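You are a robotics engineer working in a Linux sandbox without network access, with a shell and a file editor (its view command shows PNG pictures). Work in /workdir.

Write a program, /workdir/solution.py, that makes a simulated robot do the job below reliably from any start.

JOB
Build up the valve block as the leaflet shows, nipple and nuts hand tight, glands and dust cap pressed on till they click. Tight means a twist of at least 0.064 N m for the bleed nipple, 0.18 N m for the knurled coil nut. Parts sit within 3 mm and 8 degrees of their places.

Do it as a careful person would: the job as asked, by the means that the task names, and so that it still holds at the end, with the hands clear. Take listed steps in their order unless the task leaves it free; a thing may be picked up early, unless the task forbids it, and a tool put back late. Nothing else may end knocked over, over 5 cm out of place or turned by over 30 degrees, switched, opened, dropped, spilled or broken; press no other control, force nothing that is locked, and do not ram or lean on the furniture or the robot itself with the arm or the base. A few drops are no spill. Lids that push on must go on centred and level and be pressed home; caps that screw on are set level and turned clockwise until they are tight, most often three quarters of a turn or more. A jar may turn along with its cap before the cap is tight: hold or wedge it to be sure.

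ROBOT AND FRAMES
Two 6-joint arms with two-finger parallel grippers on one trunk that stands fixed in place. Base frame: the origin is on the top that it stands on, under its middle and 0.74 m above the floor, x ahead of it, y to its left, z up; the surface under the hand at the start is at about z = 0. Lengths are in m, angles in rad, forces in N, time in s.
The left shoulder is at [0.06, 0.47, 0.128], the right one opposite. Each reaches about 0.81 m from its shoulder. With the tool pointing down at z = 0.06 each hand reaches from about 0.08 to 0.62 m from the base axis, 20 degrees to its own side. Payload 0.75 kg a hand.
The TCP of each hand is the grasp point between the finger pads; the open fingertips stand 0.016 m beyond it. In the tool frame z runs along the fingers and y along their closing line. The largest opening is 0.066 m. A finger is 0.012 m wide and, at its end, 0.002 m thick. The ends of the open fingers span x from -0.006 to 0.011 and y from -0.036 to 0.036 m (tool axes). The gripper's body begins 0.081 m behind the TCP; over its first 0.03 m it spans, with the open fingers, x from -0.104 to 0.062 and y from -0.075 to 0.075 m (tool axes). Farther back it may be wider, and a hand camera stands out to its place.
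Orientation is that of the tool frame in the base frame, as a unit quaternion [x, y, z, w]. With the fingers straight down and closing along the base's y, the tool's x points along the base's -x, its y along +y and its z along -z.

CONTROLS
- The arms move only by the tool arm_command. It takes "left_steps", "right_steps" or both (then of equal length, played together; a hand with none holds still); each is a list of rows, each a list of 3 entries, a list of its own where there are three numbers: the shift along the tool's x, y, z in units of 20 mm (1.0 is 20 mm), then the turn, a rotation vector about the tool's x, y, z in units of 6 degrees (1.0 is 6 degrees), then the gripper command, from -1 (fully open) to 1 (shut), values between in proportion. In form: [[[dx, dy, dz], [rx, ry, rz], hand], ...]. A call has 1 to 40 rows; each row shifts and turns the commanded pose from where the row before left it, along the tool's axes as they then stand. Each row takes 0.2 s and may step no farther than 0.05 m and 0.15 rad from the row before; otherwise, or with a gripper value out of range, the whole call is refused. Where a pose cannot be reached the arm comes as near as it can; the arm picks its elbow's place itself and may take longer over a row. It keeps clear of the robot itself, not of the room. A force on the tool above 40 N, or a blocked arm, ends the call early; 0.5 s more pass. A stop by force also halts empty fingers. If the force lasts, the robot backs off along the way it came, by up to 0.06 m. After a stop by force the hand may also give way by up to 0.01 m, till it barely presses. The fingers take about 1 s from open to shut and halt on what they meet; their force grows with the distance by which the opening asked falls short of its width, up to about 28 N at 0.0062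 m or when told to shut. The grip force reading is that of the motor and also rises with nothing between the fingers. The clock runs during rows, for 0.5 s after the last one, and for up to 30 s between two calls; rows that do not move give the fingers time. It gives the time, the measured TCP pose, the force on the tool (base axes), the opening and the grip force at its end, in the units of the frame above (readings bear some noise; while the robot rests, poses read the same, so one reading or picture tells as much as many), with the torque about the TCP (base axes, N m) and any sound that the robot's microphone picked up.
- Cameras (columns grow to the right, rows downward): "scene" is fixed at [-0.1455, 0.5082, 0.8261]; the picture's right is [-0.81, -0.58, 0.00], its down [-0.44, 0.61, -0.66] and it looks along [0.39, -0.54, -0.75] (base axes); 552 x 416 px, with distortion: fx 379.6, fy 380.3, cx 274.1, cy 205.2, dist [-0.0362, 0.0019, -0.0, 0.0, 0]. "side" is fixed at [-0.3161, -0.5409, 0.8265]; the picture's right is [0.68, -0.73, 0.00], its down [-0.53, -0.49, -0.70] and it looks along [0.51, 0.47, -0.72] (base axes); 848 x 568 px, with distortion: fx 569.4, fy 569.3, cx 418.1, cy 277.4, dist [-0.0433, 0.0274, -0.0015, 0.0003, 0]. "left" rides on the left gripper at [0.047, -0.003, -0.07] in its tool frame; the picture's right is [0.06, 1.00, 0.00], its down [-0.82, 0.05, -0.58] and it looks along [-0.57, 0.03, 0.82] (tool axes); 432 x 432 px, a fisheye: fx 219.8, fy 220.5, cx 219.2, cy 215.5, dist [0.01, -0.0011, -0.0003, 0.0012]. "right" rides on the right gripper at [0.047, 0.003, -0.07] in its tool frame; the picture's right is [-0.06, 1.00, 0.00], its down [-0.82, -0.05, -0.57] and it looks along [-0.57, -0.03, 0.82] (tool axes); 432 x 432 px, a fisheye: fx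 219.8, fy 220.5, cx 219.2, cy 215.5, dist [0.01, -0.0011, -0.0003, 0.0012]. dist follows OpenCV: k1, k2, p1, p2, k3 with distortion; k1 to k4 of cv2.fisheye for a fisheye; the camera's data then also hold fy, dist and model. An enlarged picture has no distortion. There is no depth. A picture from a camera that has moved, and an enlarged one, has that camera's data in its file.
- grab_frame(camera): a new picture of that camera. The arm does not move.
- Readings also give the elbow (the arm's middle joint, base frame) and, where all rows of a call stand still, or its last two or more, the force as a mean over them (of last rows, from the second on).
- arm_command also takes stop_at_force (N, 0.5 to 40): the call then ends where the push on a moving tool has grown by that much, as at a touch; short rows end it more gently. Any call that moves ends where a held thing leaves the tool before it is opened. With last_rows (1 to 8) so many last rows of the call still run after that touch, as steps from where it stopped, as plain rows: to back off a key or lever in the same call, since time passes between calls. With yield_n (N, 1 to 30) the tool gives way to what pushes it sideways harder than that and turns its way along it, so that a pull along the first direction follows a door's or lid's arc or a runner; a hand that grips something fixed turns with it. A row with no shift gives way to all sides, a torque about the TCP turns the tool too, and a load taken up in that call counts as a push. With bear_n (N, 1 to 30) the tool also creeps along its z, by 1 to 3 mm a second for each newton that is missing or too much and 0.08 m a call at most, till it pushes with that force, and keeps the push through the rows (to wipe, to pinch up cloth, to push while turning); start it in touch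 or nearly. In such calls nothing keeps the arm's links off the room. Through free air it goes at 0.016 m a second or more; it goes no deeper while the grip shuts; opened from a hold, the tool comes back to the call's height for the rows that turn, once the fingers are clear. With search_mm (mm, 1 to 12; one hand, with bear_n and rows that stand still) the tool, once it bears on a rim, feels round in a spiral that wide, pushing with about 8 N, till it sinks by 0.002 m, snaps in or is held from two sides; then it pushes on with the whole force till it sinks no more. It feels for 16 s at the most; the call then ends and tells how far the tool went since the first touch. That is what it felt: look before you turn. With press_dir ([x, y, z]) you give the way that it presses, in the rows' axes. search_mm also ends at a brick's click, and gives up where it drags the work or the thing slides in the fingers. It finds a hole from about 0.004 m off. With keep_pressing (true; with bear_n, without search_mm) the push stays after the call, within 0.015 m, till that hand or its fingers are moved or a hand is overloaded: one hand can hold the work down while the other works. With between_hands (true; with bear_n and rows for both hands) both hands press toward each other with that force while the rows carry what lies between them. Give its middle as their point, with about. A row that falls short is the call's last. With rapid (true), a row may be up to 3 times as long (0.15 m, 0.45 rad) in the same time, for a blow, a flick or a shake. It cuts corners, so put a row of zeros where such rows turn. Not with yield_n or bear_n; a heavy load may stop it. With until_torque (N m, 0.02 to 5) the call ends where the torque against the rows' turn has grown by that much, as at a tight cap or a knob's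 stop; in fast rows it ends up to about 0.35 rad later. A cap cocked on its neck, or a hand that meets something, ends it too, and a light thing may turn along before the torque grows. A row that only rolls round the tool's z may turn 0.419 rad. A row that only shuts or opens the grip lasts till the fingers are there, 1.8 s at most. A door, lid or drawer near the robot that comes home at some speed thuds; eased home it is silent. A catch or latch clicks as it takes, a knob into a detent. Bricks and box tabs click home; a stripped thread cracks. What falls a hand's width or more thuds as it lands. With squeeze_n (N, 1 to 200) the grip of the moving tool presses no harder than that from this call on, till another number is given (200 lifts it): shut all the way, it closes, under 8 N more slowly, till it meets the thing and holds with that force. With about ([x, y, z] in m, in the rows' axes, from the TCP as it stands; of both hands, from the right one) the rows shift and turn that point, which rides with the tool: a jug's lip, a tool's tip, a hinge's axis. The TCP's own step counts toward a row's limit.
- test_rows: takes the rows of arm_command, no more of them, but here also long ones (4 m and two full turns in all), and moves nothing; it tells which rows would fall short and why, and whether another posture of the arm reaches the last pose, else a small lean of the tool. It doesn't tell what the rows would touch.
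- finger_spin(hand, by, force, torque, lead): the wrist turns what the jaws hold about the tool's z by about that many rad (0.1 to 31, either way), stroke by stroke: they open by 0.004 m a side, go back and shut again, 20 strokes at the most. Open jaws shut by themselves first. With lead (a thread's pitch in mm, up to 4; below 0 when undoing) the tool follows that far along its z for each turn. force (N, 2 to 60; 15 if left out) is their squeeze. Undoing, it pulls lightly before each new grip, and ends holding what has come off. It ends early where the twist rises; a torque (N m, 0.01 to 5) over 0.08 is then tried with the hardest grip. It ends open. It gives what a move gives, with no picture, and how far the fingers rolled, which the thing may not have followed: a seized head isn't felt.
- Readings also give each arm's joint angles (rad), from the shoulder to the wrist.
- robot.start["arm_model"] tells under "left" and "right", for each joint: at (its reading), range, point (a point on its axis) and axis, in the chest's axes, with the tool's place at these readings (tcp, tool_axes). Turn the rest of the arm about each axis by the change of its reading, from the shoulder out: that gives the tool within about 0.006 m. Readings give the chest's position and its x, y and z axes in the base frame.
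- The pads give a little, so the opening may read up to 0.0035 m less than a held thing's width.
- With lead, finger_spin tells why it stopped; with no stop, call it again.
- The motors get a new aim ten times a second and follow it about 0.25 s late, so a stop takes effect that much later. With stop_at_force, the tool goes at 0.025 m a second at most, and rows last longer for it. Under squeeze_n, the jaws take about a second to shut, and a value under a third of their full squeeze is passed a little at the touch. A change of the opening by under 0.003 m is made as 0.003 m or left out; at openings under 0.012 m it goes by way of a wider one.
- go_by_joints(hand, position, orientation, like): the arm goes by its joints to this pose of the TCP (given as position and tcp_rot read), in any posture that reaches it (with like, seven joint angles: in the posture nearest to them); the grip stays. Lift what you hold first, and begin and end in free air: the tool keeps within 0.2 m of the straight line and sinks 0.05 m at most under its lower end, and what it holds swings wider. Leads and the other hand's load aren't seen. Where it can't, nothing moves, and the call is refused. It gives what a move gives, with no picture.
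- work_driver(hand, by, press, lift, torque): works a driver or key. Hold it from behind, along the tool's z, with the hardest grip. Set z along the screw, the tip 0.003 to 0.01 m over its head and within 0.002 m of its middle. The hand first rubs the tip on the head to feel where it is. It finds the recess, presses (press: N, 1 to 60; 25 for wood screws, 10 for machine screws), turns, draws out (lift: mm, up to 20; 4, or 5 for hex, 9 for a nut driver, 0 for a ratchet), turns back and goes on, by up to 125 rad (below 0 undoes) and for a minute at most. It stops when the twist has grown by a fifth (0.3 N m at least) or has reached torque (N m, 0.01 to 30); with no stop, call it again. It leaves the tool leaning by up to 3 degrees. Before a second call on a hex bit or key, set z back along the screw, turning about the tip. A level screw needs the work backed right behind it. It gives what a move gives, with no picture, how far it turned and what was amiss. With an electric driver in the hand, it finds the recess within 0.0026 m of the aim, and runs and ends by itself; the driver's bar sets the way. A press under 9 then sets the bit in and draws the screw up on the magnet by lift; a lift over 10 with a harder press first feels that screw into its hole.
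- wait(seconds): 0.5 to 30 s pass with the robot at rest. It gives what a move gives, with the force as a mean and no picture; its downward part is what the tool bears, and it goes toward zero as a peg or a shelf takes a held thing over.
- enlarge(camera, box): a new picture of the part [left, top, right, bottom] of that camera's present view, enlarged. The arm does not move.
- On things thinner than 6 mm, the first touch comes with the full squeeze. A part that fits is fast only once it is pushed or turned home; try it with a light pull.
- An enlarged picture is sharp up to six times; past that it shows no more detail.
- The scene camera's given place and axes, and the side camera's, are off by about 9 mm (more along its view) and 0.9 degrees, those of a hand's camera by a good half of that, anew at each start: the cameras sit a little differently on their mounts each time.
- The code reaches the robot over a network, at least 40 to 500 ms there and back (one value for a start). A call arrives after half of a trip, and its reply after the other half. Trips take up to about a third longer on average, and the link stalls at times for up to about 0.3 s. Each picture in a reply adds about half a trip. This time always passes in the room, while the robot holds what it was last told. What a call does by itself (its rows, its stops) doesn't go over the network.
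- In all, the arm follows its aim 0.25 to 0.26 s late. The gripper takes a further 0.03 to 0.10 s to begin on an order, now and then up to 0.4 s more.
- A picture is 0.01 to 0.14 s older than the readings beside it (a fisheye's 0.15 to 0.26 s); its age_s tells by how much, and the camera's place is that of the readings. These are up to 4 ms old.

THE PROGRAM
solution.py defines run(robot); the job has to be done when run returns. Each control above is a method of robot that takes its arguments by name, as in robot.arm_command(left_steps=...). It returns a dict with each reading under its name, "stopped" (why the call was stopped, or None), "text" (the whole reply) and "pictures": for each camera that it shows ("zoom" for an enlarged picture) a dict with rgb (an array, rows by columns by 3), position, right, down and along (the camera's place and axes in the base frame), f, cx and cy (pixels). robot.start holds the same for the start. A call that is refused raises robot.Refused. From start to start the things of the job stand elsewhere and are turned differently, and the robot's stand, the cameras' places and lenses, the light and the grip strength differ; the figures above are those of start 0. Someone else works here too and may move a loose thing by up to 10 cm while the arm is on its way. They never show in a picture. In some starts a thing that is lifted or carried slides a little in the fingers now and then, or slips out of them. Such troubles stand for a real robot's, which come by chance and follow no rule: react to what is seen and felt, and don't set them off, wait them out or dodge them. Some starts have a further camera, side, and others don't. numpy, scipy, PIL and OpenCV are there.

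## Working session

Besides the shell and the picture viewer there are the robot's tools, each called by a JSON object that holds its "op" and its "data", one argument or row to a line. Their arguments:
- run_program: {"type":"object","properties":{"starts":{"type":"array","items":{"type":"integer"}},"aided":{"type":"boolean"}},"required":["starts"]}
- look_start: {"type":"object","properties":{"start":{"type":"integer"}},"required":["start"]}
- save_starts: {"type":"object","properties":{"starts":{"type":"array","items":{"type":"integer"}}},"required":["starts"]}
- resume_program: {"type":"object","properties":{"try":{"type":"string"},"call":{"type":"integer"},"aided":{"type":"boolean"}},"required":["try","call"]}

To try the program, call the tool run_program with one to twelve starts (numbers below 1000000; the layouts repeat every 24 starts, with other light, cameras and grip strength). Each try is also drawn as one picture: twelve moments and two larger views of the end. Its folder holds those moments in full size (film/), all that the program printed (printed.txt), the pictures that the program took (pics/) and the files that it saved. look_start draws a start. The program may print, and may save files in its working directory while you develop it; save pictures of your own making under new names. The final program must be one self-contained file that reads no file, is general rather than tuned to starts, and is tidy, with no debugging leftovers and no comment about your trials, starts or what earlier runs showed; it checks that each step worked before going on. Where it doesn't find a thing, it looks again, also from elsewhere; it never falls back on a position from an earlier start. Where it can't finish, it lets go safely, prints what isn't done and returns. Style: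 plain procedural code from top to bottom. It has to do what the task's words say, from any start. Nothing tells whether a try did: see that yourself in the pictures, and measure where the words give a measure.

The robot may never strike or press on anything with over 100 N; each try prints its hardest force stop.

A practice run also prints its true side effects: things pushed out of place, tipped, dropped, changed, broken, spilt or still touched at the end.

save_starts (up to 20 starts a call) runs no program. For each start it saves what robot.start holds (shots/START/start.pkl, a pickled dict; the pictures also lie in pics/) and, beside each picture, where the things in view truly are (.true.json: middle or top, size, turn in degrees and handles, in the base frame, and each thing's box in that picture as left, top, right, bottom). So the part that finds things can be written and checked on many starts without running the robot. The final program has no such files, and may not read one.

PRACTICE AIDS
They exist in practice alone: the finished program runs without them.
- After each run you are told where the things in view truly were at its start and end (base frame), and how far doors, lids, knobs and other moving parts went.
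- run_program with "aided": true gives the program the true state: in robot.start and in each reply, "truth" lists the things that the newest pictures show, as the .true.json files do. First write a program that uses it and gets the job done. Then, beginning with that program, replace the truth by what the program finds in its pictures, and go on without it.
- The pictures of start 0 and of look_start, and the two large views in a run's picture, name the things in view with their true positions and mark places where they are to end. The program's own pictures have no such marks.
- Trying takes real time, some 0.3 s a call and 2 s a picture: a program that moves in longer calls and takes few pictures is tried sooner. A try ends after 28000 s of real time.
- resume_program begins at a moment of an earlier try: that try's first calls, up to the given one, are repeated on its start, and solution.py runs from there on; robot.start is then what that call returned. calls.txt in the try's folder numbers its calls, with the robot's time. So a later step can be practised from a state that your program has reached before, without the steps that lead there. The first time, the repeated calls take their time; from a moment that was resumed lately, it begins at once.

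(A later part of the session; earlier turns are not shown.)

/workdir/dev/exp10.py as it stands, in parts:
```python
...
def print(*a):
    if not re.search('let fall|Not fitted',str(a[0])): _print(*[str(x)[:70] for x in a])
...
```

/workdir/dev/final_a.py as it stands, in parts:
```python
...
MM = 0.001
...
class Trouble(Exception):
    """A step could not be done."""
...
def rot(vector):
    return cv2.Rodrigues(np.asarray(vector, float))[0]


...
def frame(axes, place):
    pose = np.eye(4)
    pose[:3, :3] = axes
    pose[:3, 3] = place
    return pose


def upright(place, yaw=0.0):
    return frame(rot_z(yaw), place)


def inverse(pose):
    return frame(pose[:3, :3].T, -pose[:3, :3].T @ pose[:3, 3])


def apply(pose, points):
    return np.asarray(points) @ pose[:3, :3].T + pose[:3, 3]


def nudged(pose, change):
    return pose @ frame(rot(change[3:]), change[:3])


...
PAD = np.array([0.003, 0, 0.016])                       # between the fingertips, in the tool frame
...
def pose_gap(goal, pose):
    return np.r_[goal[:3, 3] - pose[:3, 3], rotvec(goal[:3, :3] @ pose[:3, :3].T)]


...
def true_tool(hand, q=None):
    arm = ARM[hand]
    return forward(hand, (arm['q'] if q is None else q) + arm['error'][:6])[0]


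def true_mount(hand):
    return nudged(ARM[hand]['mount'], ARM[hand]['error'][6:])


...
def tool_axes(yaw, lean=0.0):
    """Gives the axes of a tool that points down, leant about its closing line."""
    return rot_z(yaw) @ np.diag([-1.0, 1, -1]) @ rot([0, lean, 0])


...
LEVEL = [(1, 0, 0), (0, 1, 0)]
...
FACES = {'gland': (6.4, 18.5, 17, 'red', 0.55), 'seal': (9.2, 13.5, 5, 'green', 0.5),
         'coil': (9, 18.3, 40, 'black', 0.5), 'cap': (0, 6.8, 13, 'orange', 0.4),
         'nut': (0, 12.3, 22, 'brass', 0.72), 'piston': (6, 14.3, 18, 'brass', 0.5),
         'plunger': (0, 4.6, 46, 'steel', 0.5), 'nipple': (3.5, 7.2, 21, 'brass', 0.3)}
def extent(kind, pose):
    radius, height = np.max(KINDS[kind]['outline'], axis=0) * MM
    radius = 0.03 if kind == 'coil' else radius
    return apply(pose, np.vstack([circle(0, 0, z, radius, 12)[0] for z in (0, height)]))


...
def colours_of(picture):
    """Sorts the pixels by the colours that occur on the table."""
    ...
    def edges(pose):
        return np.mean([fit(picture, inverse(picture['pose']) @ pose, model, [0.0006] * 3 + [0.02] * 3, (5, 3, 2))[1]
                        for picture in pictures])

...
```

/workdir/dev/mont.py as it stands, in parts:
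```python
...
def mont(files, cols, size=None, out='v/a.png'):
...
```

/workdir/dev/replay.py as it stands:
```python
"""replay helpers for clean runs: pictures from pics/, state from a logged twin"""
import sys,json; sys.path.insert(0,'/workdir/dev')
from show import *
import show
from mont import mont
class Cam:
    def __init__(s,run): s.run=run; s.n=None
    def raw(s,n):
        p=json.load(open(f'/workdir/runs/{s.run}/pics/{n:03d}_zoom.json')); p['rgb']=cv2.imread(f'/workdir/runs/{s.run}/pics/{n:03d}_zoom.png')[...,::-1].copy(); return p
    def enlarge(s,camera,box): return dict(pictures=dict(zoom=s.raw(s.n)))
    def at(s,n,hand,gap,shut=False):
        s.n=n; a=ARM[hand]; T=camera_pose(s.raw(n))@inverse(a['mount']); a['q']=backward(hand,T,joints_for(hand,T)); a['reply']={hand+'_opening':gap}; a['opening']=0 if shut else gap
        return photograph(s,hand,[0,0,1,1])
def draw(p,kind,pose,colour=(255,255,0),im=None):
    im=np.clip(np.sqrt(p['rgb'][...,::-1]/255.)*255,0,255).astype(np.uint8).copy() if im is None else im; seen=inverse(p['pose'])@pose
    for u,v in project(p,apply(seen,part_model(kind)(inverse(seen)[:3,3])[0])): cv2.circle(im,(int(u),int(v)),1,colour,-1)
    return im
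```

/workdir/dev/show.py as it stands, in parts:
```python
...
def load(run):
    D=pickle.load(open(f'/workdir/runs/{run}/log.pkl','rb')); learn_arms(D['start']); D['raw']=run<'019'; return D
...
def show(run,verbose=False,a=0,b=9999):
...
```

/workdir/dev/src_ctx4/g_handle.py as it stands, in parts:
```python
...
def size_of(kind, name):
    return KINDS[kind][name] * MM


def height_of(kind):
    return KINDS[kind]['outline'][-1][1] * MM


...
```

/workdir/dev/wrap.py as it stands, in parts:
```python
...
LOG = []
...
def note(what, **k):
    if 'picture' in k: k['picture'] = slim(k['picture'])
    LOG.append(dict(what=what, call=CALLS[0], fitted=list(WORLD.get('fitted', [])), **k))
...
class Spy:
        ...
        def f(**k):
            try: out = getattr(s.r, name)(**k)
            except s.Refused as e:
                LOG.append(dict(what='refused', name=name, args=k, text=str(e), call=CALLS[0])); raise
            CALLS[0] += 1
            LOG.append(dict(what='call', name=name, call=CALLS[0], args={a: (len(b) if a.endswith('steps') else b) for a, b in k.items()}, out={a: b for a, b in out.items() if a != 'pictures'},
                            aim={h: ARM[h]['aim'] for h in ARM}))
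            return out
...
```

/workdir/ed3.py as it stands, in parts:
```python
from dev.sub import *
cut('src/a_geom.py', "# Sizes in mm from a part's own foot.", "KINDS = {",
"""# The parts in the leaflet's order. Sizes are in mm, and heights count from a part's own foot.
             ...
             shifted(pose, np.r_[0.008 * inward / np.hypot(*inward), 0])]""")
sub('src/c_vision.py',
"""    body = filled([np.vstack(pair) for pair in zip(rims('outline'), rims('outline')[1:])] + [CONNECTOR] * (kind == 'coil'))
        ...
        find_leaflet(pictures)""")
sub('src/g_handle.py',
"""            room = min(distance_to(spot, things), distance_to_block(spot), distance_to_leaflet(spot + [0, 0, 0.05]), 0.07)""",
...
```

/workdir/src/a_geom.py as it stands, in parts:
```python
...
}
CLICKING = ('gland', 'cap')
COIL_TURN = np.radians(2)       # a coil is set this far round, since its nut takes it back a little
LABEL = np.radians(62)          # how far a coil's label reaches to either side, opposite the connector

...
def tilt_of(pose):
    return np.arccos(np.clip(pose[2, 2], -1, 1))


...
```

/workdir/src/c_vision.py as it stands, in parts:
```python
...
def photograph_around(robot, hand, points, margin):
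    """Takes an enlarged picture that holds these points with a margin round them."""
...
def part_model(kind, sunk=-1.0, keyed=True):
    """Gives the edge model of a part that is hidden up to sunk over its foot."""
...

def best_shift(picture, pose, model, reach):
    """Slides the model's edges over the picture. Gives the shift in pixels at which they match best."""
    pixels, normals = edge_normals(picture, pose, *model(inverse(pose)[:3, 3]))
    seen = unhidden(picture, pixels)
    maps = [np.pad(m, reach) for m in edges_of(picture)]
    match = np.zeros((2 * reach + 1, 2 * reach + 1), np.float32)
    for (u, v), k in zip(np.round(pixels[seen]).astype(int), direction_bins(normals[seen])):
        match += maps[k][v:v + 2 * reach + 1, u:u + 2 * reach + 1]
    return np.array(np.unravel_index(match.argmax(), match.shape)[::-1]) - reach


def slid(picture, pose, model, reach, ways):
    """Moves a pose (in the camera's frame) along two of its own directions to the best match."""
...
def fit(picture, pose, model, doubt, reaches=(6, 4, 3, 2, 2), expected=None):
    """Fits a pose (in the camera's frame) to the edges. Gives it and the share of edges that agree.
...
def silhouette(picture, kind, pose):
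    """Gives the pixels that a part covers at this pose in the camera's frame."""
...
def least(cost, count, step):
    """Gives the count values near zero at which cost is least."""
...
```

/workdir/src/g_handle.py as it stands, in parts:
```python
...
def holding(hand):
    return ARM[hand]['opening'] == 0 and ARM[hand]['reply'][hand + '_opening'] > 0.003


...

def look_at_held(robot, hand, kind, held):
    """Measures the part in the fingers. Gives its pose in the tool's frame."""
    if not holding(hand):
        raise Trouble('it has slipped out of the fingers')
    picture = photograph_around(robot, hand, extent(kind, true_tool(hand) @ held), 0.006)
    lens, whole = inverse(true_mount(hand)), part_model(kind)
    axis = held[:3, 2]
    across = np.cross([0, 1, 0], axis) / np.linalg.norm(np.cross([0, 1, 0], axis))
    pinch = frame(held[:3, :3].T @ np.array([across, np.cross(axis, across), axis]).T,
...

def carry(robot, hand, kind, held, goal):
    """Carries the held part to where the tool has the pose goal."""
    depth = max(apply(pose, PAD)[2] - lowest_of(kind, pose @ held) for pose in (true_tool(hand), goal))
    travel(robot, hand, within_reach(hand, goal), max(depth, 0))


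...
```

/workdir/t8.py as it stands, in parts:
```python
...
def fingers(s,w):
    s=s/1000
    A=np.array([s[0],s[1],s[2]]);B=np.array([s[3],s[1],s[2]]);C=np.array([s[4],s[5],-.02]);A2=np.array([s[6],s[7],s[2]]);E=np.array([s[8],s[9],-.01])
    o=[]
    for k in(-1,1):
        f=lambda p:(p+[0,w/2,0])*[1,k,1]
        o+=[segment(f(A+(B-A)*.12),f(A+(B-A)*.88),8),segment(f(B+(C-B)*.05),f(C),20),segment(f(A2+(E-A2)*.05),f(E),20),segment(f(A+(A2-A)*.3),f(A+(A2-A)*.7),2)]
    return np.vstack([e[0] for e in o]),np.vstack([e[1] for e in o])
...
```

```bash
cd /workdir; python3 - <<'EOF'
from dev.sub import *
sub('src/c_vision.py','''def best_shift(picture, pose, model, reach):
    """Slides the model's edges over the picture. Gives the shift in pixels at which they match best."""
''','''def shift_matches(picture, pose, model, reach):
    """Slides the model's edges over the picture. Gives how well they match at each shift in pixels."""
''',
'''    return np.array(np.unravel_index(match.argmax(), match.shape)[::-1]) - reach
''','''    return match / max(seen.sum(), 1)


def best_shift(picture, pose, model, reach):
    match = shift_matches(picture, pose, model, reach)
    return np.array(np.unravel_index(match.argmax(), match.shape)[::-1]) - reach
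''')
cut('src/g_handle.py','def look_at_held(','def carry(','''def far_guesses(picture, expected, model):
    """Gives the likeliest poses of a part that has slid along the fingers or swung between them."""
    guesses = [nudged(expected, [x, 0, z, 0, tip, 0]) for x in np.arange(-6, 6.1, 1.5) * MM
               for z in np.arange(-8, 17, 2) * MM for tip in np.arange(-0.4, 0.41, 0.1)]
    return sorted(guesses, key=lambda guess: -shift_matches(picture, guess, model, 4).max())[:8]


def measure_held(picture, kind, held, lens):
    """Gives a held part's pose in the tool's frame. held: where it should be; lens: the tool in the camera's frame."""
    pinch, whole = upright(PAD - [0, 0, 0.003]), part_model(kind)
    part, expected = inverse(pinch) @ held, lens @ pinch

    def model(eye):
        points, directions = whole(apply(inverse(part), eye))
        return apply(part, points), directions @ part[:3, :3].T

    def moved(values):
        return nudged(expected, np.r_[values[:3] * MM, values[3:] * 0.1, 0])

    def mismatch(values):
        wrong = silhouette(picture, kind, moved(values) @ part) ^ colours_of(picture)['green']
        return wrong[picture['fingers'] == 0].mean() + 2e-5 * values @ values

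    def liking(result):
        return result[1] - min(0.12, 20 * np.linalg.norm(pose_gap(result[0], expected) * ([1] * 3 + [0.04] * 3)))

    if kind == 'seal':
        fits = [fit(picture, moved(least(mismatch, 5, 1.5)), model, (0.001, 0.001, 0.002, 0.05, 0.05, 0.01), (3, 2, 2))]
    else:
        guesses = [nudged(expected, [0, 0, slip, 0, tip, 0])
                   for slip, tip in ((0, 0), (0.002, 0), (0, 0.1), (0, -0.1))]
        fits = [fit(picture, slid(picture, guess, model, 30, LEVEL), model, (0.002, 0.001, 0.0005, 0.01, 0.03, 0.03),
                    expected=guess) for guess in guesses]
        if max(map(liking, fits)) < 0.5:
            fits += [fit(picture, guess, model, (0.002, 0.001, 0.001, 0.01, 0.05, 0.05))
                     for guess in far_guesses(picture, expected, model)]
    note('fits', fits=[(inverse(lens) @ pose @ part, share, liking((pose, share))) for pose, share in fits])
    return inverse(lens) @ max(fits, key=liking)[0] @ part


def look_at_held(robot, hand, kind, held):
    """Measures the part in the fingers. Gives its pose in the tool's frame."""
    if not holding(hand):
        raise Trouble('it has slipped out of the fingers')
    picture = photograph_around(robot, hand, extent(kind, true_tool(hand) @ held), 0.006)
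    now = measure_held(picture, kind, held, inverse(true_mount(hand)))
    note('held', kind=kind, before=held, now=now, share=max(LOG[-1]['fits'], key=lambda f: f[2])[1], picture=picture,
         pose=true_tool(hand) @ now, hand=hand, mount=true_mount(hand))
    return now


''')
EOF
cat > t80.py <<'EOF'
import sys,time; sys.path.insert(0,'/workdir/dev')
from replay import *
from multiprocessing import Pool
cv2.setNumThreads(1)
H=pickle.load(open('held2.pkl','rb')); N={}
show.note=lambda w,**k: N.update({w:k})
def prep(h): return dict(h['picture'],soft=cv2.GaussianBlur(np.sqrt(h['picture']['rgb'].astype(np.float32))*16,(0,0),0.9))
def err(k,a,b): return np.r_[(a[:3,3]-b[:3,3])*1000,np.degrees(np.arccos(np.clip(a[:3,2]@b[:3,2],-1,1)))]
def one(a):
    i,mode=a; h=H[i]; rng=np.random.default_rng(i); held=h['before']; P=upright(PAD-[0,0,.003]); z=tip=0
    if mode:
        depth=height_of(h['kind'])-size_of(h['kind'],'tips')
        z=rng.uniform(.003,min(.014,depth-.003)); tip=rng.uniform(-.3,.3)*(i%2); held=P@inverse(frame(rot([0,tip,0]),[0,0,z]))@inverse(P)@h['now']
    t=time.time(); now=measure_held(prep(h),h['kind'],held,inverse(h['mount'])); b=max(N['fits']['fits'],key=lambda f:f[2])
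    return i,err(h['kind'],now,h['now']),b[1],z,tip,time.time()-t,now
if __name__=='__main__':
    mode=int(sys.argv[1])
    for k in sys.argv[2].split(','):
        I=[i for i,h in enumerate(H) if h['kind']==k and (not mode or h['first'] and h['now'][2,2]<-.9 and h['truth'] and abs(h['dz'])<.003 and abs(np.degrees(h['tilt'])-h['truth'].get('tilt',0))<5)]
        I=I[::3] if k=='seal' else I[:int(sys.argv[3])] if sys.argv[3:] else I
        R=Pool(2).map(one,[(i,mode) for i in I]); E=np.array([r[1] for r in R]); bad=(np.hypot(E[:,0],E[:,1])>.8)|(abs(E[:,2])>2.5)|(E[:,3]>3)
        print(k,len(R),'differ',bad.sum(),'median',np.median(abs(E),axis=0).round(2).tolist(),'time %.1f'%max(r[5] for r in R))
        for r,b in zip(R,bad):
            h=H[r[0]]
            if b: print('    ',r[0],'old share %.2f dz %.1f'%(h['share'],h['dz']*1000),'new %.2f'%r[2],r[1],'slide %.0f tip %.2f'%(r[3]*1000,r[4]),'t%.0f/%s'%(np.degrees(h['tilt']),h['truth'] and h['truth'].get('tilt')))
EOF
time python3 t80.py 0 piston,gland,nipple,cap,plunger,seal,coil,nut
```

```text
piston 68 differ 2 median [0.0, 0.0, 0.01, 0.01] time 0.2
     332 old share 0.74 dz 0.1 new 0.91 [ 1.   0.1 -1.   0.6] slide 0 tip 0.00 t106/105
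     635 old share 0.57 dz -2.5 new 0.55 [-1.2  0.1  2.1  2.1] slide 0 tip 0.00 t92/90
gland 104 differ 12 median [0.01, 0.0, 0.01, 0.03] time 3.7
     336 old share 0.31 dz -3.4 new 0.64 [-2.3 -0.1  3.5  2.7] slide 0 tip 0.00 t36/34
     358 old share 0.64 dz 1.4 new 0.69 [ 1.4 -0.  -2.3  0.3] slide 0 tip 0.00 t90/90
     360 old share 0.57 dz 2.0 new 0.61 [ 1.4 -0.1 -2.3  0.3] slide 0 tip 0.00 t90/90
     397 old share 0.39 dz 1.5 new 0.55 [1.1 0.  5.3 3.5] slide 0 tip 0.00 t3/179
     398 old share 0.46 dz 1.6 new 0.65 [-0.5 -0.   5.7  1.5] slide 0 tip 0.00 t8/174
     399 old share 0.48 dz 1.0 new 0.58 [-0.4  0.1  5.7  2.9] slide 0 tip 0.00 t2/179
     400 old share 0.37 dz 3.1 new 0.56 [-3.2  0.3  2.3  7.6] slide 0 tip 0.00 t1/173
     406 old share 0.30 dz 0.6 new 0.71 [-0.4  0.1 -0.5 11.9] slide 0 tip 0.00 t1/9
     407 old share 0.31 dz -0.2 new 0.79 [-1.6 -0.1 -0.7 15.3] slide 0 tip 0.00 t1/15
     408 old share 0.30 dz 0.2 new 0.79 [-1.5  0.1 -0.7 14.7] slide 0 tip 0.00 t1/14
     409 old share 0.32 dz 0.0 new 0.80 [-1.5  0.1 -0.8 14.7] slide 0 tip 0.00 t0/13
     415 old share 0.65 dz -0.3 new 0.61 [ 0.8  0.  -0.3  1.9] slide 0 tip 0.00 t5/3
nipple 28 differ 9 median [0.01, 0.01, 0.02, 0.04] time 4.6
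     200 old share 0.36 dz 3.3 new 0.57 [ 1.2  0.2 -3.9  2.3] slide 0 tip 0.00 t2/0
     254 old share 0.47 dz 0.5 new 0.63 [ 0.8  0.  -2.6  1.8] slide 0 tip 0.00 t0/0
     362 old share 0.47 dz -0.3 new 0.60 [ 0.9  0.1 -2.6  1.3] slide 0 tip 0.00 t0/0
     379 old share 0.34 dz 9.2 new 0.35 [ 0.6  0.1 -6.   6.4] slide 0 tip 0.00 t7/1
     380 old share 0.33 dz 8.3 new 0.50 [ 2.3 -0.3 -9.6  6.4] slide 0 tip 0.00 t1/6
     381 old share 0.29 dz 7.9 new 0.54 [  2.3  -0.2 -10.2   7.7] slide 0 tip 0.00 t1/6
     383 old share 0.27 dz 8.7 new 0.61 [  2.6  -0.1 -10.7   7.5] slide 0 tip 0.00 t0/7
     384 old share 0.33 dz 10.3 new 0.62 [  2.8  -0.2 -12.8   7.6] slide 0 tip 0.00 t0/7
     385 old share 0.48 dz -2.1 new 0.55 [ 1.   0.1 -2.1  1.3] slide 0 tip 0.00 t89/90
cap 22 differ 4 median [0.03, 0.02, 0.05, 0.1] time 3.1
     183 old share 0.31 dz 3.0 new 0.29 [ 0.8 -0.2 -1.6  0.4] slide 0 tip 0.00 t1/0
     291 old share 0.20 dz 0.6 new 0.36 [-5.7  0.7 14.   6.7] slide 0 tip 0.00 t0/0
     423 old share 0.34 dz 0.1 new 0.36 [-0.8 -0.4  1.3  0.6] slide 0 tip 0.00 t1/0
     460 old share 0.38 dz 2.4 new 0.37 [ 1.2  0.  -2.   0.4] slide 0 tip 0.00 t1/1
plunger 75 differ 1 median [0.01, 0.0, 0.02, 0.02] time 3.2
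     535 old share 0.54 dz 1.4 new 0.66 [ 1.   0.3 -2.4  0.3] slide 0 tip 0.00 t1/0
seal 75 differ 16 median [0.08, 0.01, 0.09, 0.52] time 0.1
     0 old share 0.49 dz -0.8 new 0.28 [ 0.8  0.2 -1.4  2.9] slide 0 tip 0.00 t3/3
     6 old share 0.56 dz -0.8 new 0.33 [-0.1 -0.1 -0.   4.4] slide 0 tip 0.00 t1/1
     9 old share 0.35 dz -0.5 new 0.20 [ 0.9  0.3 -1.  19.8] slide 0 tip 0.00 t1/20
     33 old share 0.52 dz -0.1 new 0.33 [ 0.3  0.1 -0.5  4.2] slide 0 tip 0.00 t1/2
     36 old share 0.50 dz 0.5 new 0.27 [ 0.2 -0.  -0.3  3.7] slide 0 tip 0.00 t1/1
     39 old share 0.56 dz -0.7 new 0.29 [ 0.2 -0.  -0.4  3.6] slide 0 tip 0.00 t1/2
     78 old share 0.57 dz -0.9 new 0.30 [-0.   0.1 -0.2  3.3] slide 0 tip 0.00 t3/2
     84 old share 0.61 dz -0.6 new 0.38 [-0.   0.1 -0.3  4.6] slide 0 tip 0.00 t2/4
     96 old share 0.18 dz -0.7 new 0.15 [1.4 1.4 1.2 8.7] slide 0 tip 0.00 t13/1
     108 old share 0.52 dz -1.4 new 0.28 [ 0.3 -0.  -0.5  3.9] slide 0 tip 0.00 t0/2
     135 old share 0.56 dz 0.1 new 0.33 [ 0.4 -0.  -0.7  3.4] slide 0 tip 0.00 t0/1
     206 old share 0.30 dz -2.2 new 0.38 [-0.7  0.1  1.3  3.8] slide 0 tip 0.00 t5/1
     260 old share 0.49 dz -2.4 new 0.30 [ 0.5  0.  -0.8  3.2] slide 0 tip 0.00 t4/4
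     350 old share 0.47 dz -0.1 new 0.27 [ 0.5 -0.  -0.8  3.4] slide 0 tip 0.00 t4/3
     502 old share 0.31 dz -3.0 new 0.54 [-0.4 -0.   0.7  3.2] slide 0 tip 0.00 t6/4
     679 old share 0.55 dz -0.2 new 0.31 [ 0.5  0.1 -0.9  3.7] slide 0 tip 0.00 t1/1
coil 84 differ 4 median [0.01, 0.01, 0.01, 0.01] time 0.2
     570 old share 0.25 dz -7.2 new 0.58 [-3.7 -0.7  3.   1.8] slide 0 tip 0.00 t95/91
     586 old share 0.57 dz -1.0 new 0.57 [-1.  -0.4  0.7  1. ] slide 0 tip 0.00 t1/0
     663 old share 0.30 dz 0.3 new 0.77 [ 3.7 -0.  -4.9  8.3] slide 0 tip 0.00 t85/92
     664 old share 0.27 dz 1.9 new 0.65 [ 3.2 -1.8 -6.   4.7] slide 0 tip 0.00 t86/91
nut 82 differ 5 median [0.0, 0.0, 0.01, 0.01] time 3.2
     229 old share 0.37 dz nan new 0.75 [ 0.9  0.2 -2.2  0.2] slide 0 tip 0.00 t1/None
     574 old share 0.49 dz nan new 0.74 [ 0.   0.  -1.7  6.5] slide 0 tip 0.00 t6/None
     587 old share 0.27 dz 1.1 new 0.29 [-1.4  0.8  4.4  1.2] slide 0 tip 0.00 t85/88
     590 old share 0.52 dz nan new 0.57 [-0.1 -0.1 -1.5  5.9] slide 0 tip 0.00 t5/None
     632 old share 0.43 dz 1.7 new 0.66 [ 1.1 -0.2 -1.5  0.2] slide 0 tip 0.00 t90/90
real	2m18.572s
user	3m12.317s
sys	0m57.906s
```

```bash
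cd /workdir; cat > t81.py <<'EOF'
from t80 import *
I=[]
for i in map(int,sys.argv[1:]):
    h=H[i]; p=prep(h); now=measure_held(p,h['kind'],h['before'],inverse(h['mount'])); T=p['pose']@inverse(h['mount'])
    im=draw(p,h['kind'],T@now,im=draw(p,h['kind'],T@h['now'],(0,0,255),im=p['rgb'][...,::-1].copy())); cv2.putText(im,str(i),(5,25),0,.8,(0,255,255),2); I.append(im)
    I.append(np.where(colours_of(p)[FACES[h['kind']][3]][...,None],255,p['rgb'][...,::-1]//(1+p['fingers'][...,None])).astype(np.uint8))
mont(I,4,400)
EOF
python3 t81.py 291 219 460 255
```

```text
(no output)
```

View /workdir/v/a.png

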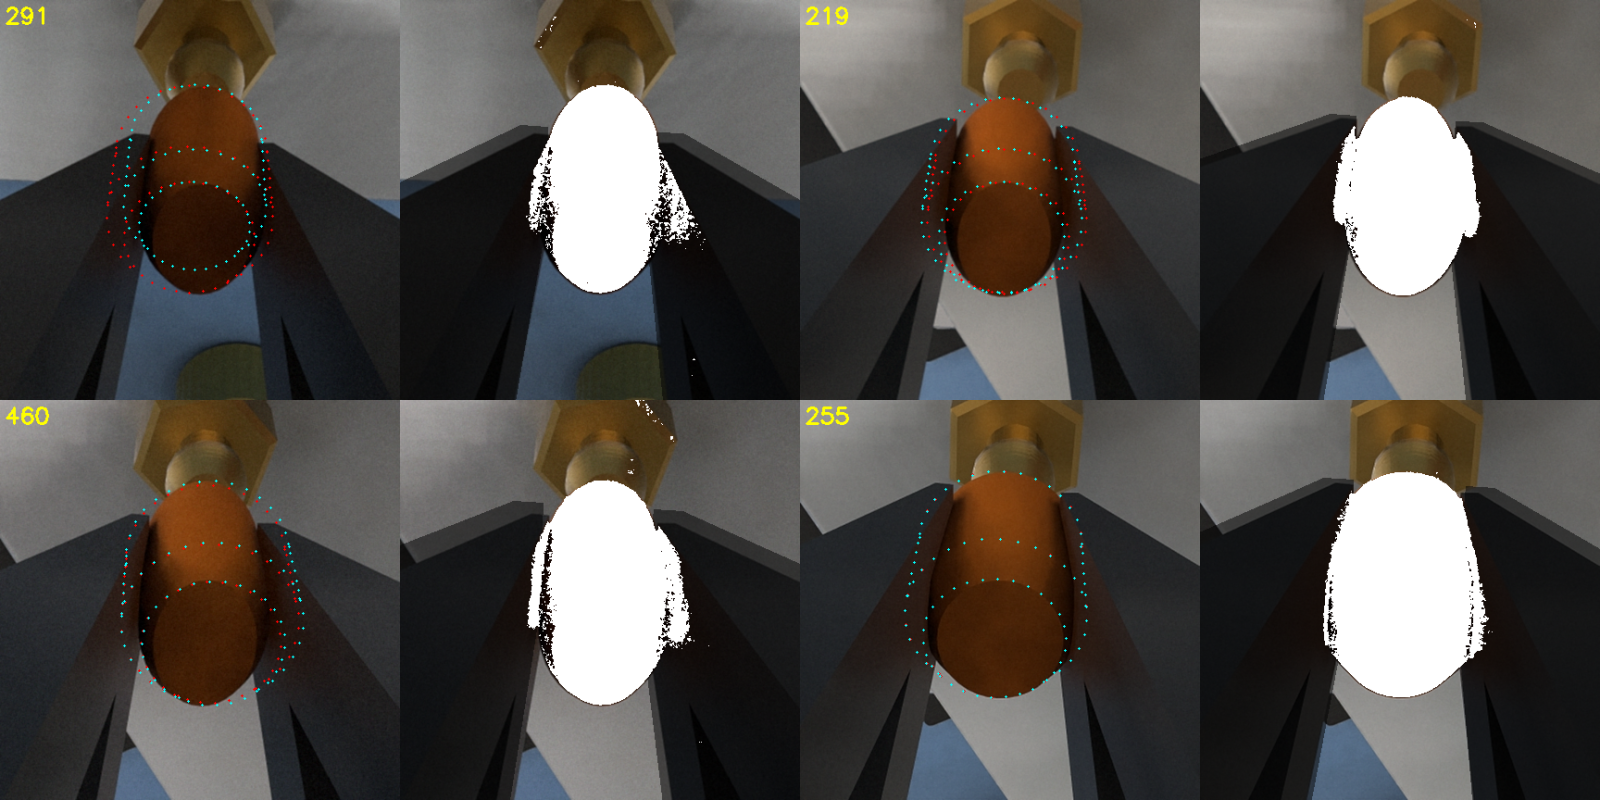

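```bash
cd /workdir; cat > t82.py <<'EOF'
from t80 import *
for i,h in enumerate(H):
    if h['kind']!='cap': continue
    p=prep(h); pinch,whole=upright(PAD-[0,0,.003]),part_model('cap'); part,ex=inverse(pinch)@h['before'],inverse(h['mount'])@pinch; R=[]
    for sy in np.arange(.7,1.01,.04):
      for sx in (1,1.04,1.08):
        def model(eye):
            a,b=whole(apply(inverse(part),eye)); a=apply(part,a); c=part[:3,3]*[1,1,0]; return (a-c)*[sx,sy,1]+c,b@part[:3,:3].T*[sx,sy,1]
        f=max((fit(p,slid(p,g,model,30,LEVEL),model,(.002,.001,.0005,.01,.03,.03),expected=g) for g in (ex,nudged(ex,[0,0,.002,0,0,0]),nudged(ex,[0,0,-.002,0,0,0]))),key=lambda f:f[1])
        R.append((f[1],sy,sx,(inverse(ex)@f[0])[:3,3]*1000))
    b=max(R,key=lambda r:r[0]); print(i,'gap %.1f old %.2f'%(h['gap']*1000,h['share']),'best %.2f sy %.2f sx %.2f'%b[:3],b[3],'old',(h['now']-h['before'])[:3,3]*1000,'dz %.1f'%(h['dz']*1000))
EOF
python3 t82.py
```

```text
151 gap 9.9 old 0.54 best 0.72 sy 0.98 sx 1.04 [-1.  -0.   1.9] old [ 0.2 -0.  -0.1] dz -0.1
164 gap 9.2 old 0.31 best 0.75 sy 0.74 sx 1.04 [-0.7 -0.5  1.7] old [-1.   0.2  1.9] dz 1.7
183 gap 9.6 old 0.31 best 0.69 sy 0.74 sx 1.04 [-2.1  0.8  1.9] old [-2.1  0.3  1.9] dz 3.0
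201 gap 10.3 old 0.36 best 0.76 sy 0.86 sx 1.00 [-1.2 -0.2 -1.6] old [-1.9 -0.1  0. ] dz 1.7
219 gap 9.5 old 0.20 best 0.76 sy 0.74 sx 1.04 [-0.4  0.1  0.4] old [-0.   0.4 -0.1] dz 2.3
237 gap 10.5 old 0.44 best 0.65 sy 0.90 sx 1.04 [-1.7  0.   1.4] old [-1.   0.1  0.1] dz 0.9
255 gap 9.5 old 0.43 best 0.74 sy 0.90 sx 1.04 [-0.5 -0.1  2. ] old [ 0.7 -0.5  0. ] dz -0.3
273 gap 9.8 old 0.25 best 0.71 sy 0.78 sx 1.04 [-0.3 -0.1  2.3] old [ 1.1  0.4 -0.1] dz 0.2
291 gap 9.9 old 0.20 best 0.76 sy 0.74 sx 1.00 [ 0.5  0.2 -0.3] old [ 0.3 -0.8  0. ] dz 0.6
339 gap 9.9 old 0.28 best 0.83 sy 0.74 sx 1.00 [-0.6 -0.2  0.1] old [-1.3 -0.1  1.4] dz -0.9
340 gap 9.9 old 0.20 best 0.66 sy 0.78 sx 1.04 [ 0.2 -0.2  0.8] old [0.5 0.9 0. ] dz 0.9
363 gap 9.7 old 0.28 best 0.75 sy 0.74 sx 1.00 [ 0.2 -0.1 -1.8] old [-0.8 -0.9 -0.2] dz 1.5
423 gap 11.0 old 0.34 best 0.73 sy 0.90 sx 1.00 [ 0.6  0.4 -1.4] old [-0.1  0.8 -0.1] dz 0.1
441 gap 9.8 old 0.29 best 0.69 sy 0.74 sx 1.04 [-1.2 -0.1  1.4] old [-0.4  0.8 -0.1] dz 1.0
460 gap 9.3 old 0.38 best 0.76 sy 0.74 sx 1.04 [-0.5  0.7  1.7] old [-0.7  1.2  1.9] dz 2.4
478 gap 9.9 old 0.34 best 0.76 sy 0.74 sx 1.00 [ 1.  -0.5 -1.6] old [ 0.2  0.  -0.1] dz 1.6
496 gap 9.8 old 0.34 best 0.72 sy 0.74 sx 1.00 [-0.9  0.  -0.2] old [-1.1  0.3 -0.1] dz 0.7
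514 gap 9.5 old 0.31 best 0.79 sy 0.74 sx 1.04 [-0.9 -0.1  1.5] old [-0.   0.8  0. ] dz 0.7
532 gap 9.9 old 0.36 best 0.68 sy 0.74 sx 1.00 [-1.1 -0.5 -0.5] old [-1.1 -0.8 -0.2] dz 1.4
550 gap 10.8 old 0.57 best 0.68 sy 0.98 sx 1.00 [ 0.1 -0.2 -0.3] old [ 0.1 -0.3 -0.1] dz -0.5
654 gap 9.7 old 0.30 best 0.74 sy 0.74 sx 1.04 [-1.3 -0.3  1.8] old [-1.3 -0.9  1.9] dz 1.3
674 gap 10.2 old 0.43 best 0.70 sy 0.90 sx 1.04 [-0.8  0.   1.8] old [ 0.2  0.2 -0.1] dz 0.3
```

```bash
cd /workdir; python3 - <<'EOF'
from dev.sub import *
cut('src/g_handle.py','def far_guesses(','def look_at_held(','''def held_model(kind, pose, squash):
    """Gives the edge model of a part at this pose between fingers that squash it to this share of its width."""
    whole, middle, scale = part_model(kind), pose[:3, 3] * [0, 1, 0], [1, squash, 1]

    def model(eye):
        points, directions = whole(apply(inverse(pose), eye))
        return (apply(pose, points) - middle) * scale + middle, directions @ pose[:3, :3].T * scale
    return model


def near_fits(picture, expected, model):
    guesses = [nudged(expected, [0, 0, slip, 0, tip, 0]) for slip, tip in ((0, 0), (-0.002, 0), (0, 0.1), (0, -0.1))]
    return [fit(picture, slid(picture, guess, model, 30, LEVEL), model, (0.002, 0.001, 0.0005, 0.01, 0.03, 0.03),
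                expected=guess) for guess in guesses]


def far_fits(picture, expected, model):
    """Fits a part that has slid along the fingers or swung between them."""
    guesses = [nudged(expected, [x, 0, slip, 0, tip, 0]) for x in np.arange(-6, 6.1, 1.5) * MM
               for slip in np.arange(-16, 11, 2) * MM for tip in np.arange(-0.4, 0.41, 0.1)]
    guesses.sort(key=lambda guess: -shift_matches(picture, guess, model, 4).max())
    return [fit(picture, guess, model, (0.002, 0.001, 0.001, 0.01, 0.05, 0.05)) for guess in guesses[:8]]


def seal_fits(picture, expected, seal):
    """Fits a seal, which swings easily, by its colour and then by its edges. seal: its pose in the expected frame."""
    def moved(values):
        return nudged(expected, np.r_[values[:3] * MM, values[3:] * 0.1, 0])

    def mismatch(values):
        wrong = silhouette(picture, 'seal', moved(values) @ seal) ^ colours_of(picture)['green']
        return wrong[picture['fingers'] == 0].mean() + 2e-5 * values @ values

    model, doubt = held_model('seal', seal, 1), (0.001, 0.001, 0.002, 0.05, 0.05, 0.01)
    guesses = [moved(least(mismatch, 5, step)) for step in (1.5, -1.5)]
    return [fit(picture, guess, model, doubt, (3, 2, 2)) for guess in guesses]


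def measure_held(picture, kind, held, lens):
    """Gives a held part's pose in the tool's frame. held: where it should be; lens: the tool in the camera's frame."""
    pinch = frame(tool_axes(0), PAD - [0, 0, 0.003])
    part, expected = inverse(pinch) @ held, lens @ pinch

    def liking(result):
        return result[1] - min(0.12, 20 * np.linalg.norm(pose_gap(result[0], expected) * ([1] * 3 + [0.04] * 3)))

    if kind == 'seal':
        fits = seal_fits(picture, expected, part)
    else:
        models = [held_model(kind, part, squash) for squash in ((0.74, 0.82, 0.9, 0.98) if kind == 'cap' else (1,))]
        fits = [result for model in models for result in near_fits(picture, expected, model)]
        if max(map(liking, fits)) < 0.52:
            fits += [result for model in models for result in far_fits(picture, expected, model)]
    note('fits', fits=[(inverse(lens) @ pose @ part, share, liking((pose, share))) for pose, share in fits])
    return inverse(lens) @ max(fits, key=liking)[0] @ part


''')
EOF
sed -i "s/I=I\[::3\] if k=='seal'/I=I[::2] if k=='seal'/; s/'time %.1f'%max(r\[5\] for r in R))/'time %.1f'%max(r[5] for r in R),'shares',np.percentile([r[2] for r in R],[0,10,50]).round(2).tolist(),'dz',np.nanpercentile([H[r[0]]['dz']*1000+r[1][2] for r in R],[0,10,50,90,100]))/" t80.py
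python3 t80.py 0 cap,seal; time python3 t80.py 1 piston,gland,nipple,cap,plunger,coil,nut 30
```

```text
cap 22 differ 9 median [0.26, 0.38, 0.38, 0.39] time 14.9 shares [0.5, 0.54, 0.67] dz [-2.3 -0.7  0.2  1.   1.2]
     164 old share 0.31 dz 1.7 new 0.54 [ 1.4 -0.7 -2.3  0.3] slide 0 tip 0.00 t1/1
     183 old share 0.31 dz 3.0 new 0.65 [ 1.1  0.7 -2.   0.4] slide 0 tip 0.00 t1/0
     291 old share 0.20 dz 0.6 new 0.75 [ 0.3  1.  -0.3  0.5] slide 0 tip 0.00 t0/0
     340 old share 0.20 dz 0.9 new 0.52 [ 0.1 -1.2 -0.3  0.4] slide 0 tip 0.00 t0/1
     363 old share 0.28 dz 1.5 new 0.75 [ 1.   0.8 -1.5  0.6] slide 0 tip 0.00 t1/0
     441 old share 0.29 dz 1.0 new 0.62 [ 0.1 -0.8 -0.2  0.5] slide 0 tip 0.00 t0/1
     460 old share 0.38 dz 2.4 new 0.55 [ 1.1 -0.6 -2.   0.4] slide 0 tip 0.00 t1/1
     514 old share 0.31 dz 0.7 new 0.61 [ 0.2 -0.9 -0.2  0.4] slide 0 tip 0.00 t0/1
     654 old share 0.30 dz 1.3 new 0.67 [ 1.   0.6 -1.9  0.3] slide 0 tip 0.00 t1/0
seal 112 differ 20 median [0.07, 0.02, 0.12, 0.62] time 0.3 shares [0.11, 0.34, 0.49] dz [-2.9 -1.7 -0.8  0.   0.3]
     4 old share 0.58 dz -1.3 new 0.36 [-0.2 -0.1  0.1  3.7] slide 0 tip 0.00 t12/13
     6 old share 0.56 dz -0.8 new 0.36 [ 0.2  0.1 -0.   5.9] slide 0 tip 0.00 t1/1
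     8 old share 0.55 dz -0.7 new 0.37 [-0.2  0.1  0.4  6.4] slide 0 tip 0.00 t1/1
     10 old share 0.57 dz -0.4 new 0.35 [ 0.2  0.4 -0.2  9.2] slide 0 tip 0.00 t20/18
     22 old share 0.44 dz -1.1 new 0.12 [ 5.2  2.8 -0.3 28.8] slide 0 tip 0.00 t0/1
     76 old share 0.59 dz -0.3 new 0.32 [-0.1  0.  -0.3  4.2] slide 0 tip 0.00 t1/1
     80 old share 0.62 dz -0.3 new 0.38 [-0.1  0.1 -0.1  4. ] slide 0 tip 0.00 t4/5
     82 old share 0.60 dz -0.9 new 0.31 [ 0.1  0.1 -0.4  4.7] slide 0 tip 0.00 t4/5
     84 old share 0.61 dz -0.6 new 0.34 [ 0.   0.1 -0.3  4.9] slide 0 tip 0.00 t2/4
     86 old share 0.60 dz -0.6 new 0.28 [-0.1  0.   0.2  4.6] slide 0 tip 0.00 t2/1
     88 old share 0.53 dz -0.2 new 0.29 [ 0.3  0.  -0.7  5.7] slide 0 tip 0.00 t6/8
     96 old share 0.18 dz -0.7 new 0.14 [1.7 1.3 0.2 7.9] slide 0 tip 0.00 t13/1
     100 old share 0.55 dz -1.7 new 0.28 [ 0.1  0.  -0.3  4. ] slide 0 tip 0.00 t0/1
     106 old share 0.54 dz -1.6 new 0.29 [-0.1 -0.   0.3  3.6] slide 0 tip 0.00 t1/1
     108 old share 0.52 dz -1.4 new 0.29 [ 0.2 -0.  -0.4  3.9] slide 0 tip 0.00 t0/2
     110 old share 0.54 dz -1.6 new 0.28 [ 0.2 -0.1 -0.3  4.1] slide 0 tip 0.00 t1/2
     118 old share 0.10 dz 2.3 new 0.11 [ 1.5  1.3 -4.5  4. ] slide 0 tip 0.00 t25/1
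     206 old share 0.30 dz -2.2 new 0.46 [-0.4  0.1  0.8  3.9] slide 0 tip 0.00 t5/1
     297 old share 0.37 dz -1.6 new 0.51 [ 0.1 -0.  -0.   3. ] slide 0 tip 0.00 t8/3
     387 old share 0.28 dz 1.2 new 0.56 [ 1.6 -0.2 -2.4  3.1] slide 0 tip 0.00 t14/16
piston 30 differ 0 median [0.04, 0.02, 0.66, 0.43] time 5.7 shares [0.62, 0.65, 0.77] dz [-2.9 -1.7 -0.7  0.6  1.3]
gland 30 differ 0 median [0.11, 0.02, 0.19, 0.19] time 3.9 shares [0.54, 0.56, 0.62] dz [-1.5 -1.  -0.1  0.6  0.9]
nipple 19 differ 1 median [0.33, 0.03, 1.19, 0.66] time 5.3 shares [0.5, 0.56, 0.6] dz [-3.  -3.  -1.4 -0.8  0.6]
     290 old share 0.50 dz -0.2 new 0.50 [ 1.  -0.  -2.9  1.4] slide 7 tip -0.00 t0/0
cap 21 differ 12 median [0.8, 0.36, 1.5, 0.35] time 13.9 shares [0.4, 0.48, 0.54] dz [-16.9 -10.6  -0.9   0.8   2.4]
     164 old share 0.31 dz 1.7 new 0.48 [ 1.9 -0.8 -2.9  0.5] slide 3 tip -0.00 t1/1
     183 old share 0.31 dz 3.0 new 0.48 [ 0.7  0.5 -0.6  2.4] slide 8 tip 0.24 t1/0
     273 old share 0.25 dz 0.2 new 0.51 [-1.5 -0.2 -8.1 32.3] slide 4 tip 0.19 t1/1
     291 old share 0.20 dz 0.6 new 0.54 [ 0.9  1.  -1.8  0.3] slide 4 tip -0.01 t0/0
     340 old share 0.20 dz 0.9 new 0.48 [  7.3  -0.2 -17.7  22.9] slide 7 tip 0.00 t0/1
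     363 old share 0.28 dz 1.5 new 0.46 [  6.3  -0.  -16.   25.4] slide 8 tip 0.24 t1/0
     441 old share 0.29 dz 1.0 new 0.52 [ 0.8 -0.8 -1.5  0. ] slide 4 tip 0.03 t0/1
     460 old share 0.38 dz 2.4 new 0.51 [ 1.5 -0.5 -2.8  0.2] slide 3 tip 0.00 t1/1
     478 old share 0.34 dz 1.6 new 0.57 [ 1.8 -0.7 -2.5  1.1] slide 5 tip -0.00 t0/1
     514 old share 0.31 dz 0.7 new 0.40 [ 3.  -0.9 -6.1  5.7] slide 6 tip 0.00 t0/1
     654 old share 0.30 dz 1.3 new 0.56 [ 1.3  0.6 -2.3  0.3] slide 5 tip 0.00 t1/0
     674 old share 0.43 dz 0.3 new 0.54 [  3.2   0.3 -10.9  17.9] slide 5 tip 0.00 t1/0
plunger 30 differ 7 median [0.27, 0.03, 0.96, 0.63] time 3.5 shares [0.52, 0.58, 0.66] dz [-9.  -3.1 -1.   0.5  3.2]
     204 old share 0.73 dz 0.5 new 0.61 [ 0.7  0.2 -3.9  1.9] slide 6 tip 0.00 t0/1
     221 old share 0.62 dz 0.6 new 0.58 [ 0.4  0.  -3.5  1.9] slide 6 tip -0.14 t1/1
     238 old share 0.68 dz -0.4 new 0.61 [ 0.7  0.1 -3.3  1.1] slide 5 tip 0.00 t0/0
     240 old share 0.55 dz 0.5 new 0.58 [ 1.   0.2 -2.1  0.3] slide 7 tip -0.00 t0/0
     274 old share 0.62 dz -0.3 new 0.66 [-15.4  -0.2   3.5  22.9] slide 9 tip -0.00 t0/0
     275 old share 0.63 dz -0.1 new 0.71 [-9.2 -0.2 -8.9 22.6] slide 9 tip 0.18 t0/0
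     329 old share 0.73 dz -0.4 new 0.71 [ 0.3  0.1 -2.7  1.4] slide 4 tip -0.14 t1/0
coil 30 differ 1 median [0.08, 0.04, 0.14, 0.08] time 5.0 shares [0.56, 0.62, 0.65] dz [-1.7 -1.2 -0.7 -0.1  0.5]
     244 old share 0.70 dz -0.8 new 0.64 [ 1.1  0.2 -0.8  0.9] slide 4 tip -0.00 t0/0
nut 24 differ 0 median [0.04, 0.01, 0.09, 0.04] time 4.2 shares [0.65, 0.7, 0.74] dz [-2.3 -1.8 -1.  -0.2 -0. ]
real	7m19.502s
user	9m25.582s
sys	4m6.221s
```

```bash
cd /workdir; python3 t81.py 22 8 86 10; python3 - <<'EOF'
import pickle
H=pickle.load(open('/workdir/held2.pkl','rb')); print([(i,H[i]['run'],round(H[i]['gap']*1000,1)) for i in (4,6,8,10,22,76,80,86,100,110,206)])
EOF
```

```text
[(4, '017_start0', 26.6), (6, '017_start0', 26.5), (8, '017_start0', 26.5), (10, '017_start0', 26.3), (22, '017_start0', 26.5), (76, '017_start5', 26.8), (80, '017_start5', 26.7), (86, '017_start5', 26.7), (100, '017_start7', 26.3), (110, '017_start7', 26.3), (206, '018_start29', 26.8)]
```

View /workdir/v/a.png

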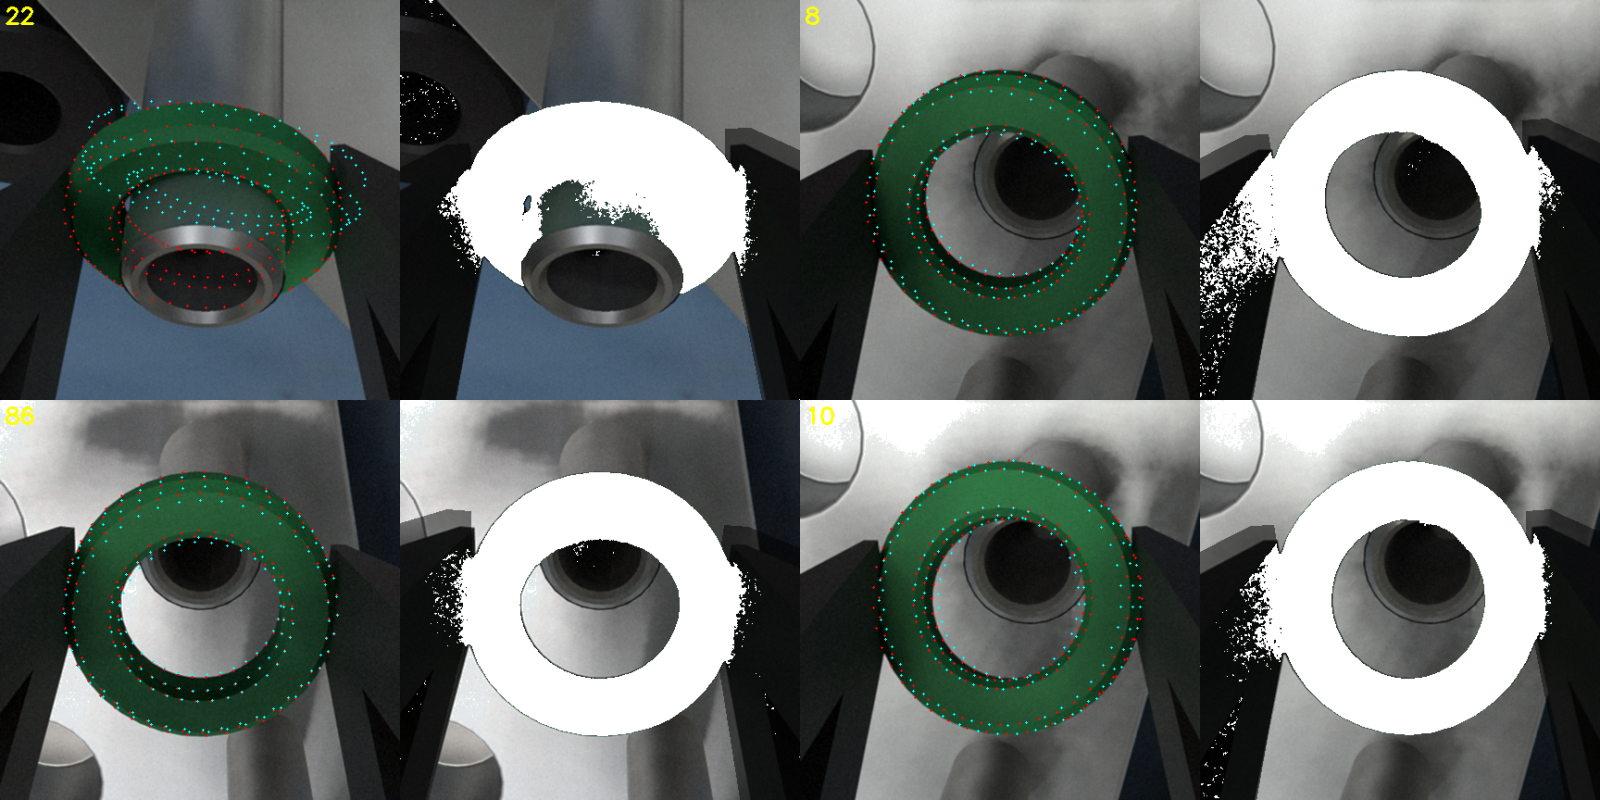

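```bash
cd /workdir; python3 - <<'EOF'
from dev.sub import *
cut('src/g_handle.py',"    if kind == 'seal':\n        fits = seal_fits","    note('fits'",'''    models = [held_model(kind, part, squash) for squash in SQUASHES.get(kind, [1])]
    fits = [result for model in models for result in near_fits(picture, expected, model)]
    if kind == 'seal':
        fits += seal_fits(picture, expected, part)
    elif max(map(liking, fits)) < 0.52:
        fits += [result for model in models for result in far_fits(picture, expected, model)]
''')
sub('src/a_geom.py',"CLICKING = ('gland', 'cap')\n","CLICKING = ('gland', 'cap')\nSQUASHES = {'cap': (0.74, 0.82, 0.9, 0.98)}     # shares of its width that a rubber part may keep in the grip\n")
EOF
cat > t83.py <<'EOF'
from t80 import *
def f(i):
    h=H[i]; p=prep(h); now=measure_held(p,'seal',h['before'],inverse(h['mount'])); T=p['pose']@inverse(h['mount']); F=N['fits']['fits']
    c=max(F[4:],key=lambda f:f[2]); b=max(F,key=lambda f:f[2])
    return [i,h['truth'].get('tilt',0),np.degrees(h['tilt']),np.degrees(tilt_of(T@c[0])),np.degrees(tilt_of(T@now)),h['share'],c[1],b[1],h['dz']*1000,h['dz']*1000+(now-h['now'])[2,3]*1000,np.linalg.norm((now-h['now'])[:2,3])*1000]
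R=np.array(Pool(2).map(f,[i for i,h in enumerate(H) if h['kind']=='seal' and h['truth']]))
for name,m in (('017',R[:,0]<150),('later',R[:,0]>=150)):
    r=R[m]; print(name,len(r),'tilt err p50/90/100 old, colour, both',[np.percentile(abs(r[:,j]-r[:,1]),[50,90,100]).round(1).tolist() for j in (2,3,4)],'dz',[np.percentile(r[:,j],[0,10,50,90]).round(1).tolist() for j in (8,9)],'moved',np.percentile(r[:,10],[50,90,100]))
np.set_printoptions(precision=2); print(R[(abs(R[:,4]-R[:,1])>4)|(R[:,10]>.7)])
EOF
python3 t83.py
```

```text
017 146 tilt err p50/90/100 old, colour, both [[0.6, 1.5, 24.2], [0.7, 3.9, 27.6], [0.6, 1.4, 24.9]] dz [[-2.5, -1.7, -0.6, 0.2], [-2.0, -1.6, -0.6, 0.2]] moved [0.1 0.2 3.9]
later 78 tilt err p50/90/100 old, colour, both [[0.7, 2.6, 4.8], [0.6, 1.7, 5.1], [0.5, 1.3, 2.9]] dz [[-3.0, -1.8, -1.0, -0.2], [-2.0, -1.7, -0.8, 0.0]] moved [0.1 0.6 1.6]
[[  3.    10.     3.15   3.14   4.58   0.53   0.52   0.55  -0.79  -0.48   0.21]
 [  4.    13.    11.75   8.76   8.76   0.58   0.36   0.36  -1.26  -1.12   0.24]
 [  9.    20.     1.39   1.87   8.33   0.35   0.28   0.4   -0.52   0.01   0.73]
 [ 10.    18.    19.8   22.07   0.3    0.57   0.35   0.33  -0.43  -0.7    0.73]
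 [ 76.     1.     0.78   4.89   0.29   0.59   0.32   0.46  -0.29   0.9    0.77]
 [ 94.    25.    22.44  24.27  24.27   0.35   0.42   0.42   0.04  -1.06   0.74]
 [ 96.     1.    12.81  20.14   0.28   0.18   0.14   0.36  -0.7   -0.67   1.94]
 [111.     0.     1.38   4.68   0.09   0.53   0.31   0.44  -2.08  -0.57   0.82]
 [118.     1.    25.24  25.4    0.46   0.1    0.11   0.41   2.28   0.43   3.89]
 [119.    26.    10.23   9.68   1.09   0.08   0.09   0.15   4.72   4.65   3.31]
 [387.    16.    13.51  16.57  16.57   0.28   0.56   0.56   1.16  -1.26   1.58]
 [502.     4.     6.25   6.15   1.14   0.31   0.34   0.38  -3.04  -0.47   1.42]
 [594.     2.     3.41   3.44   0.82   0.32   0.3    0.44  -1.28   0.03   0.77]]
```

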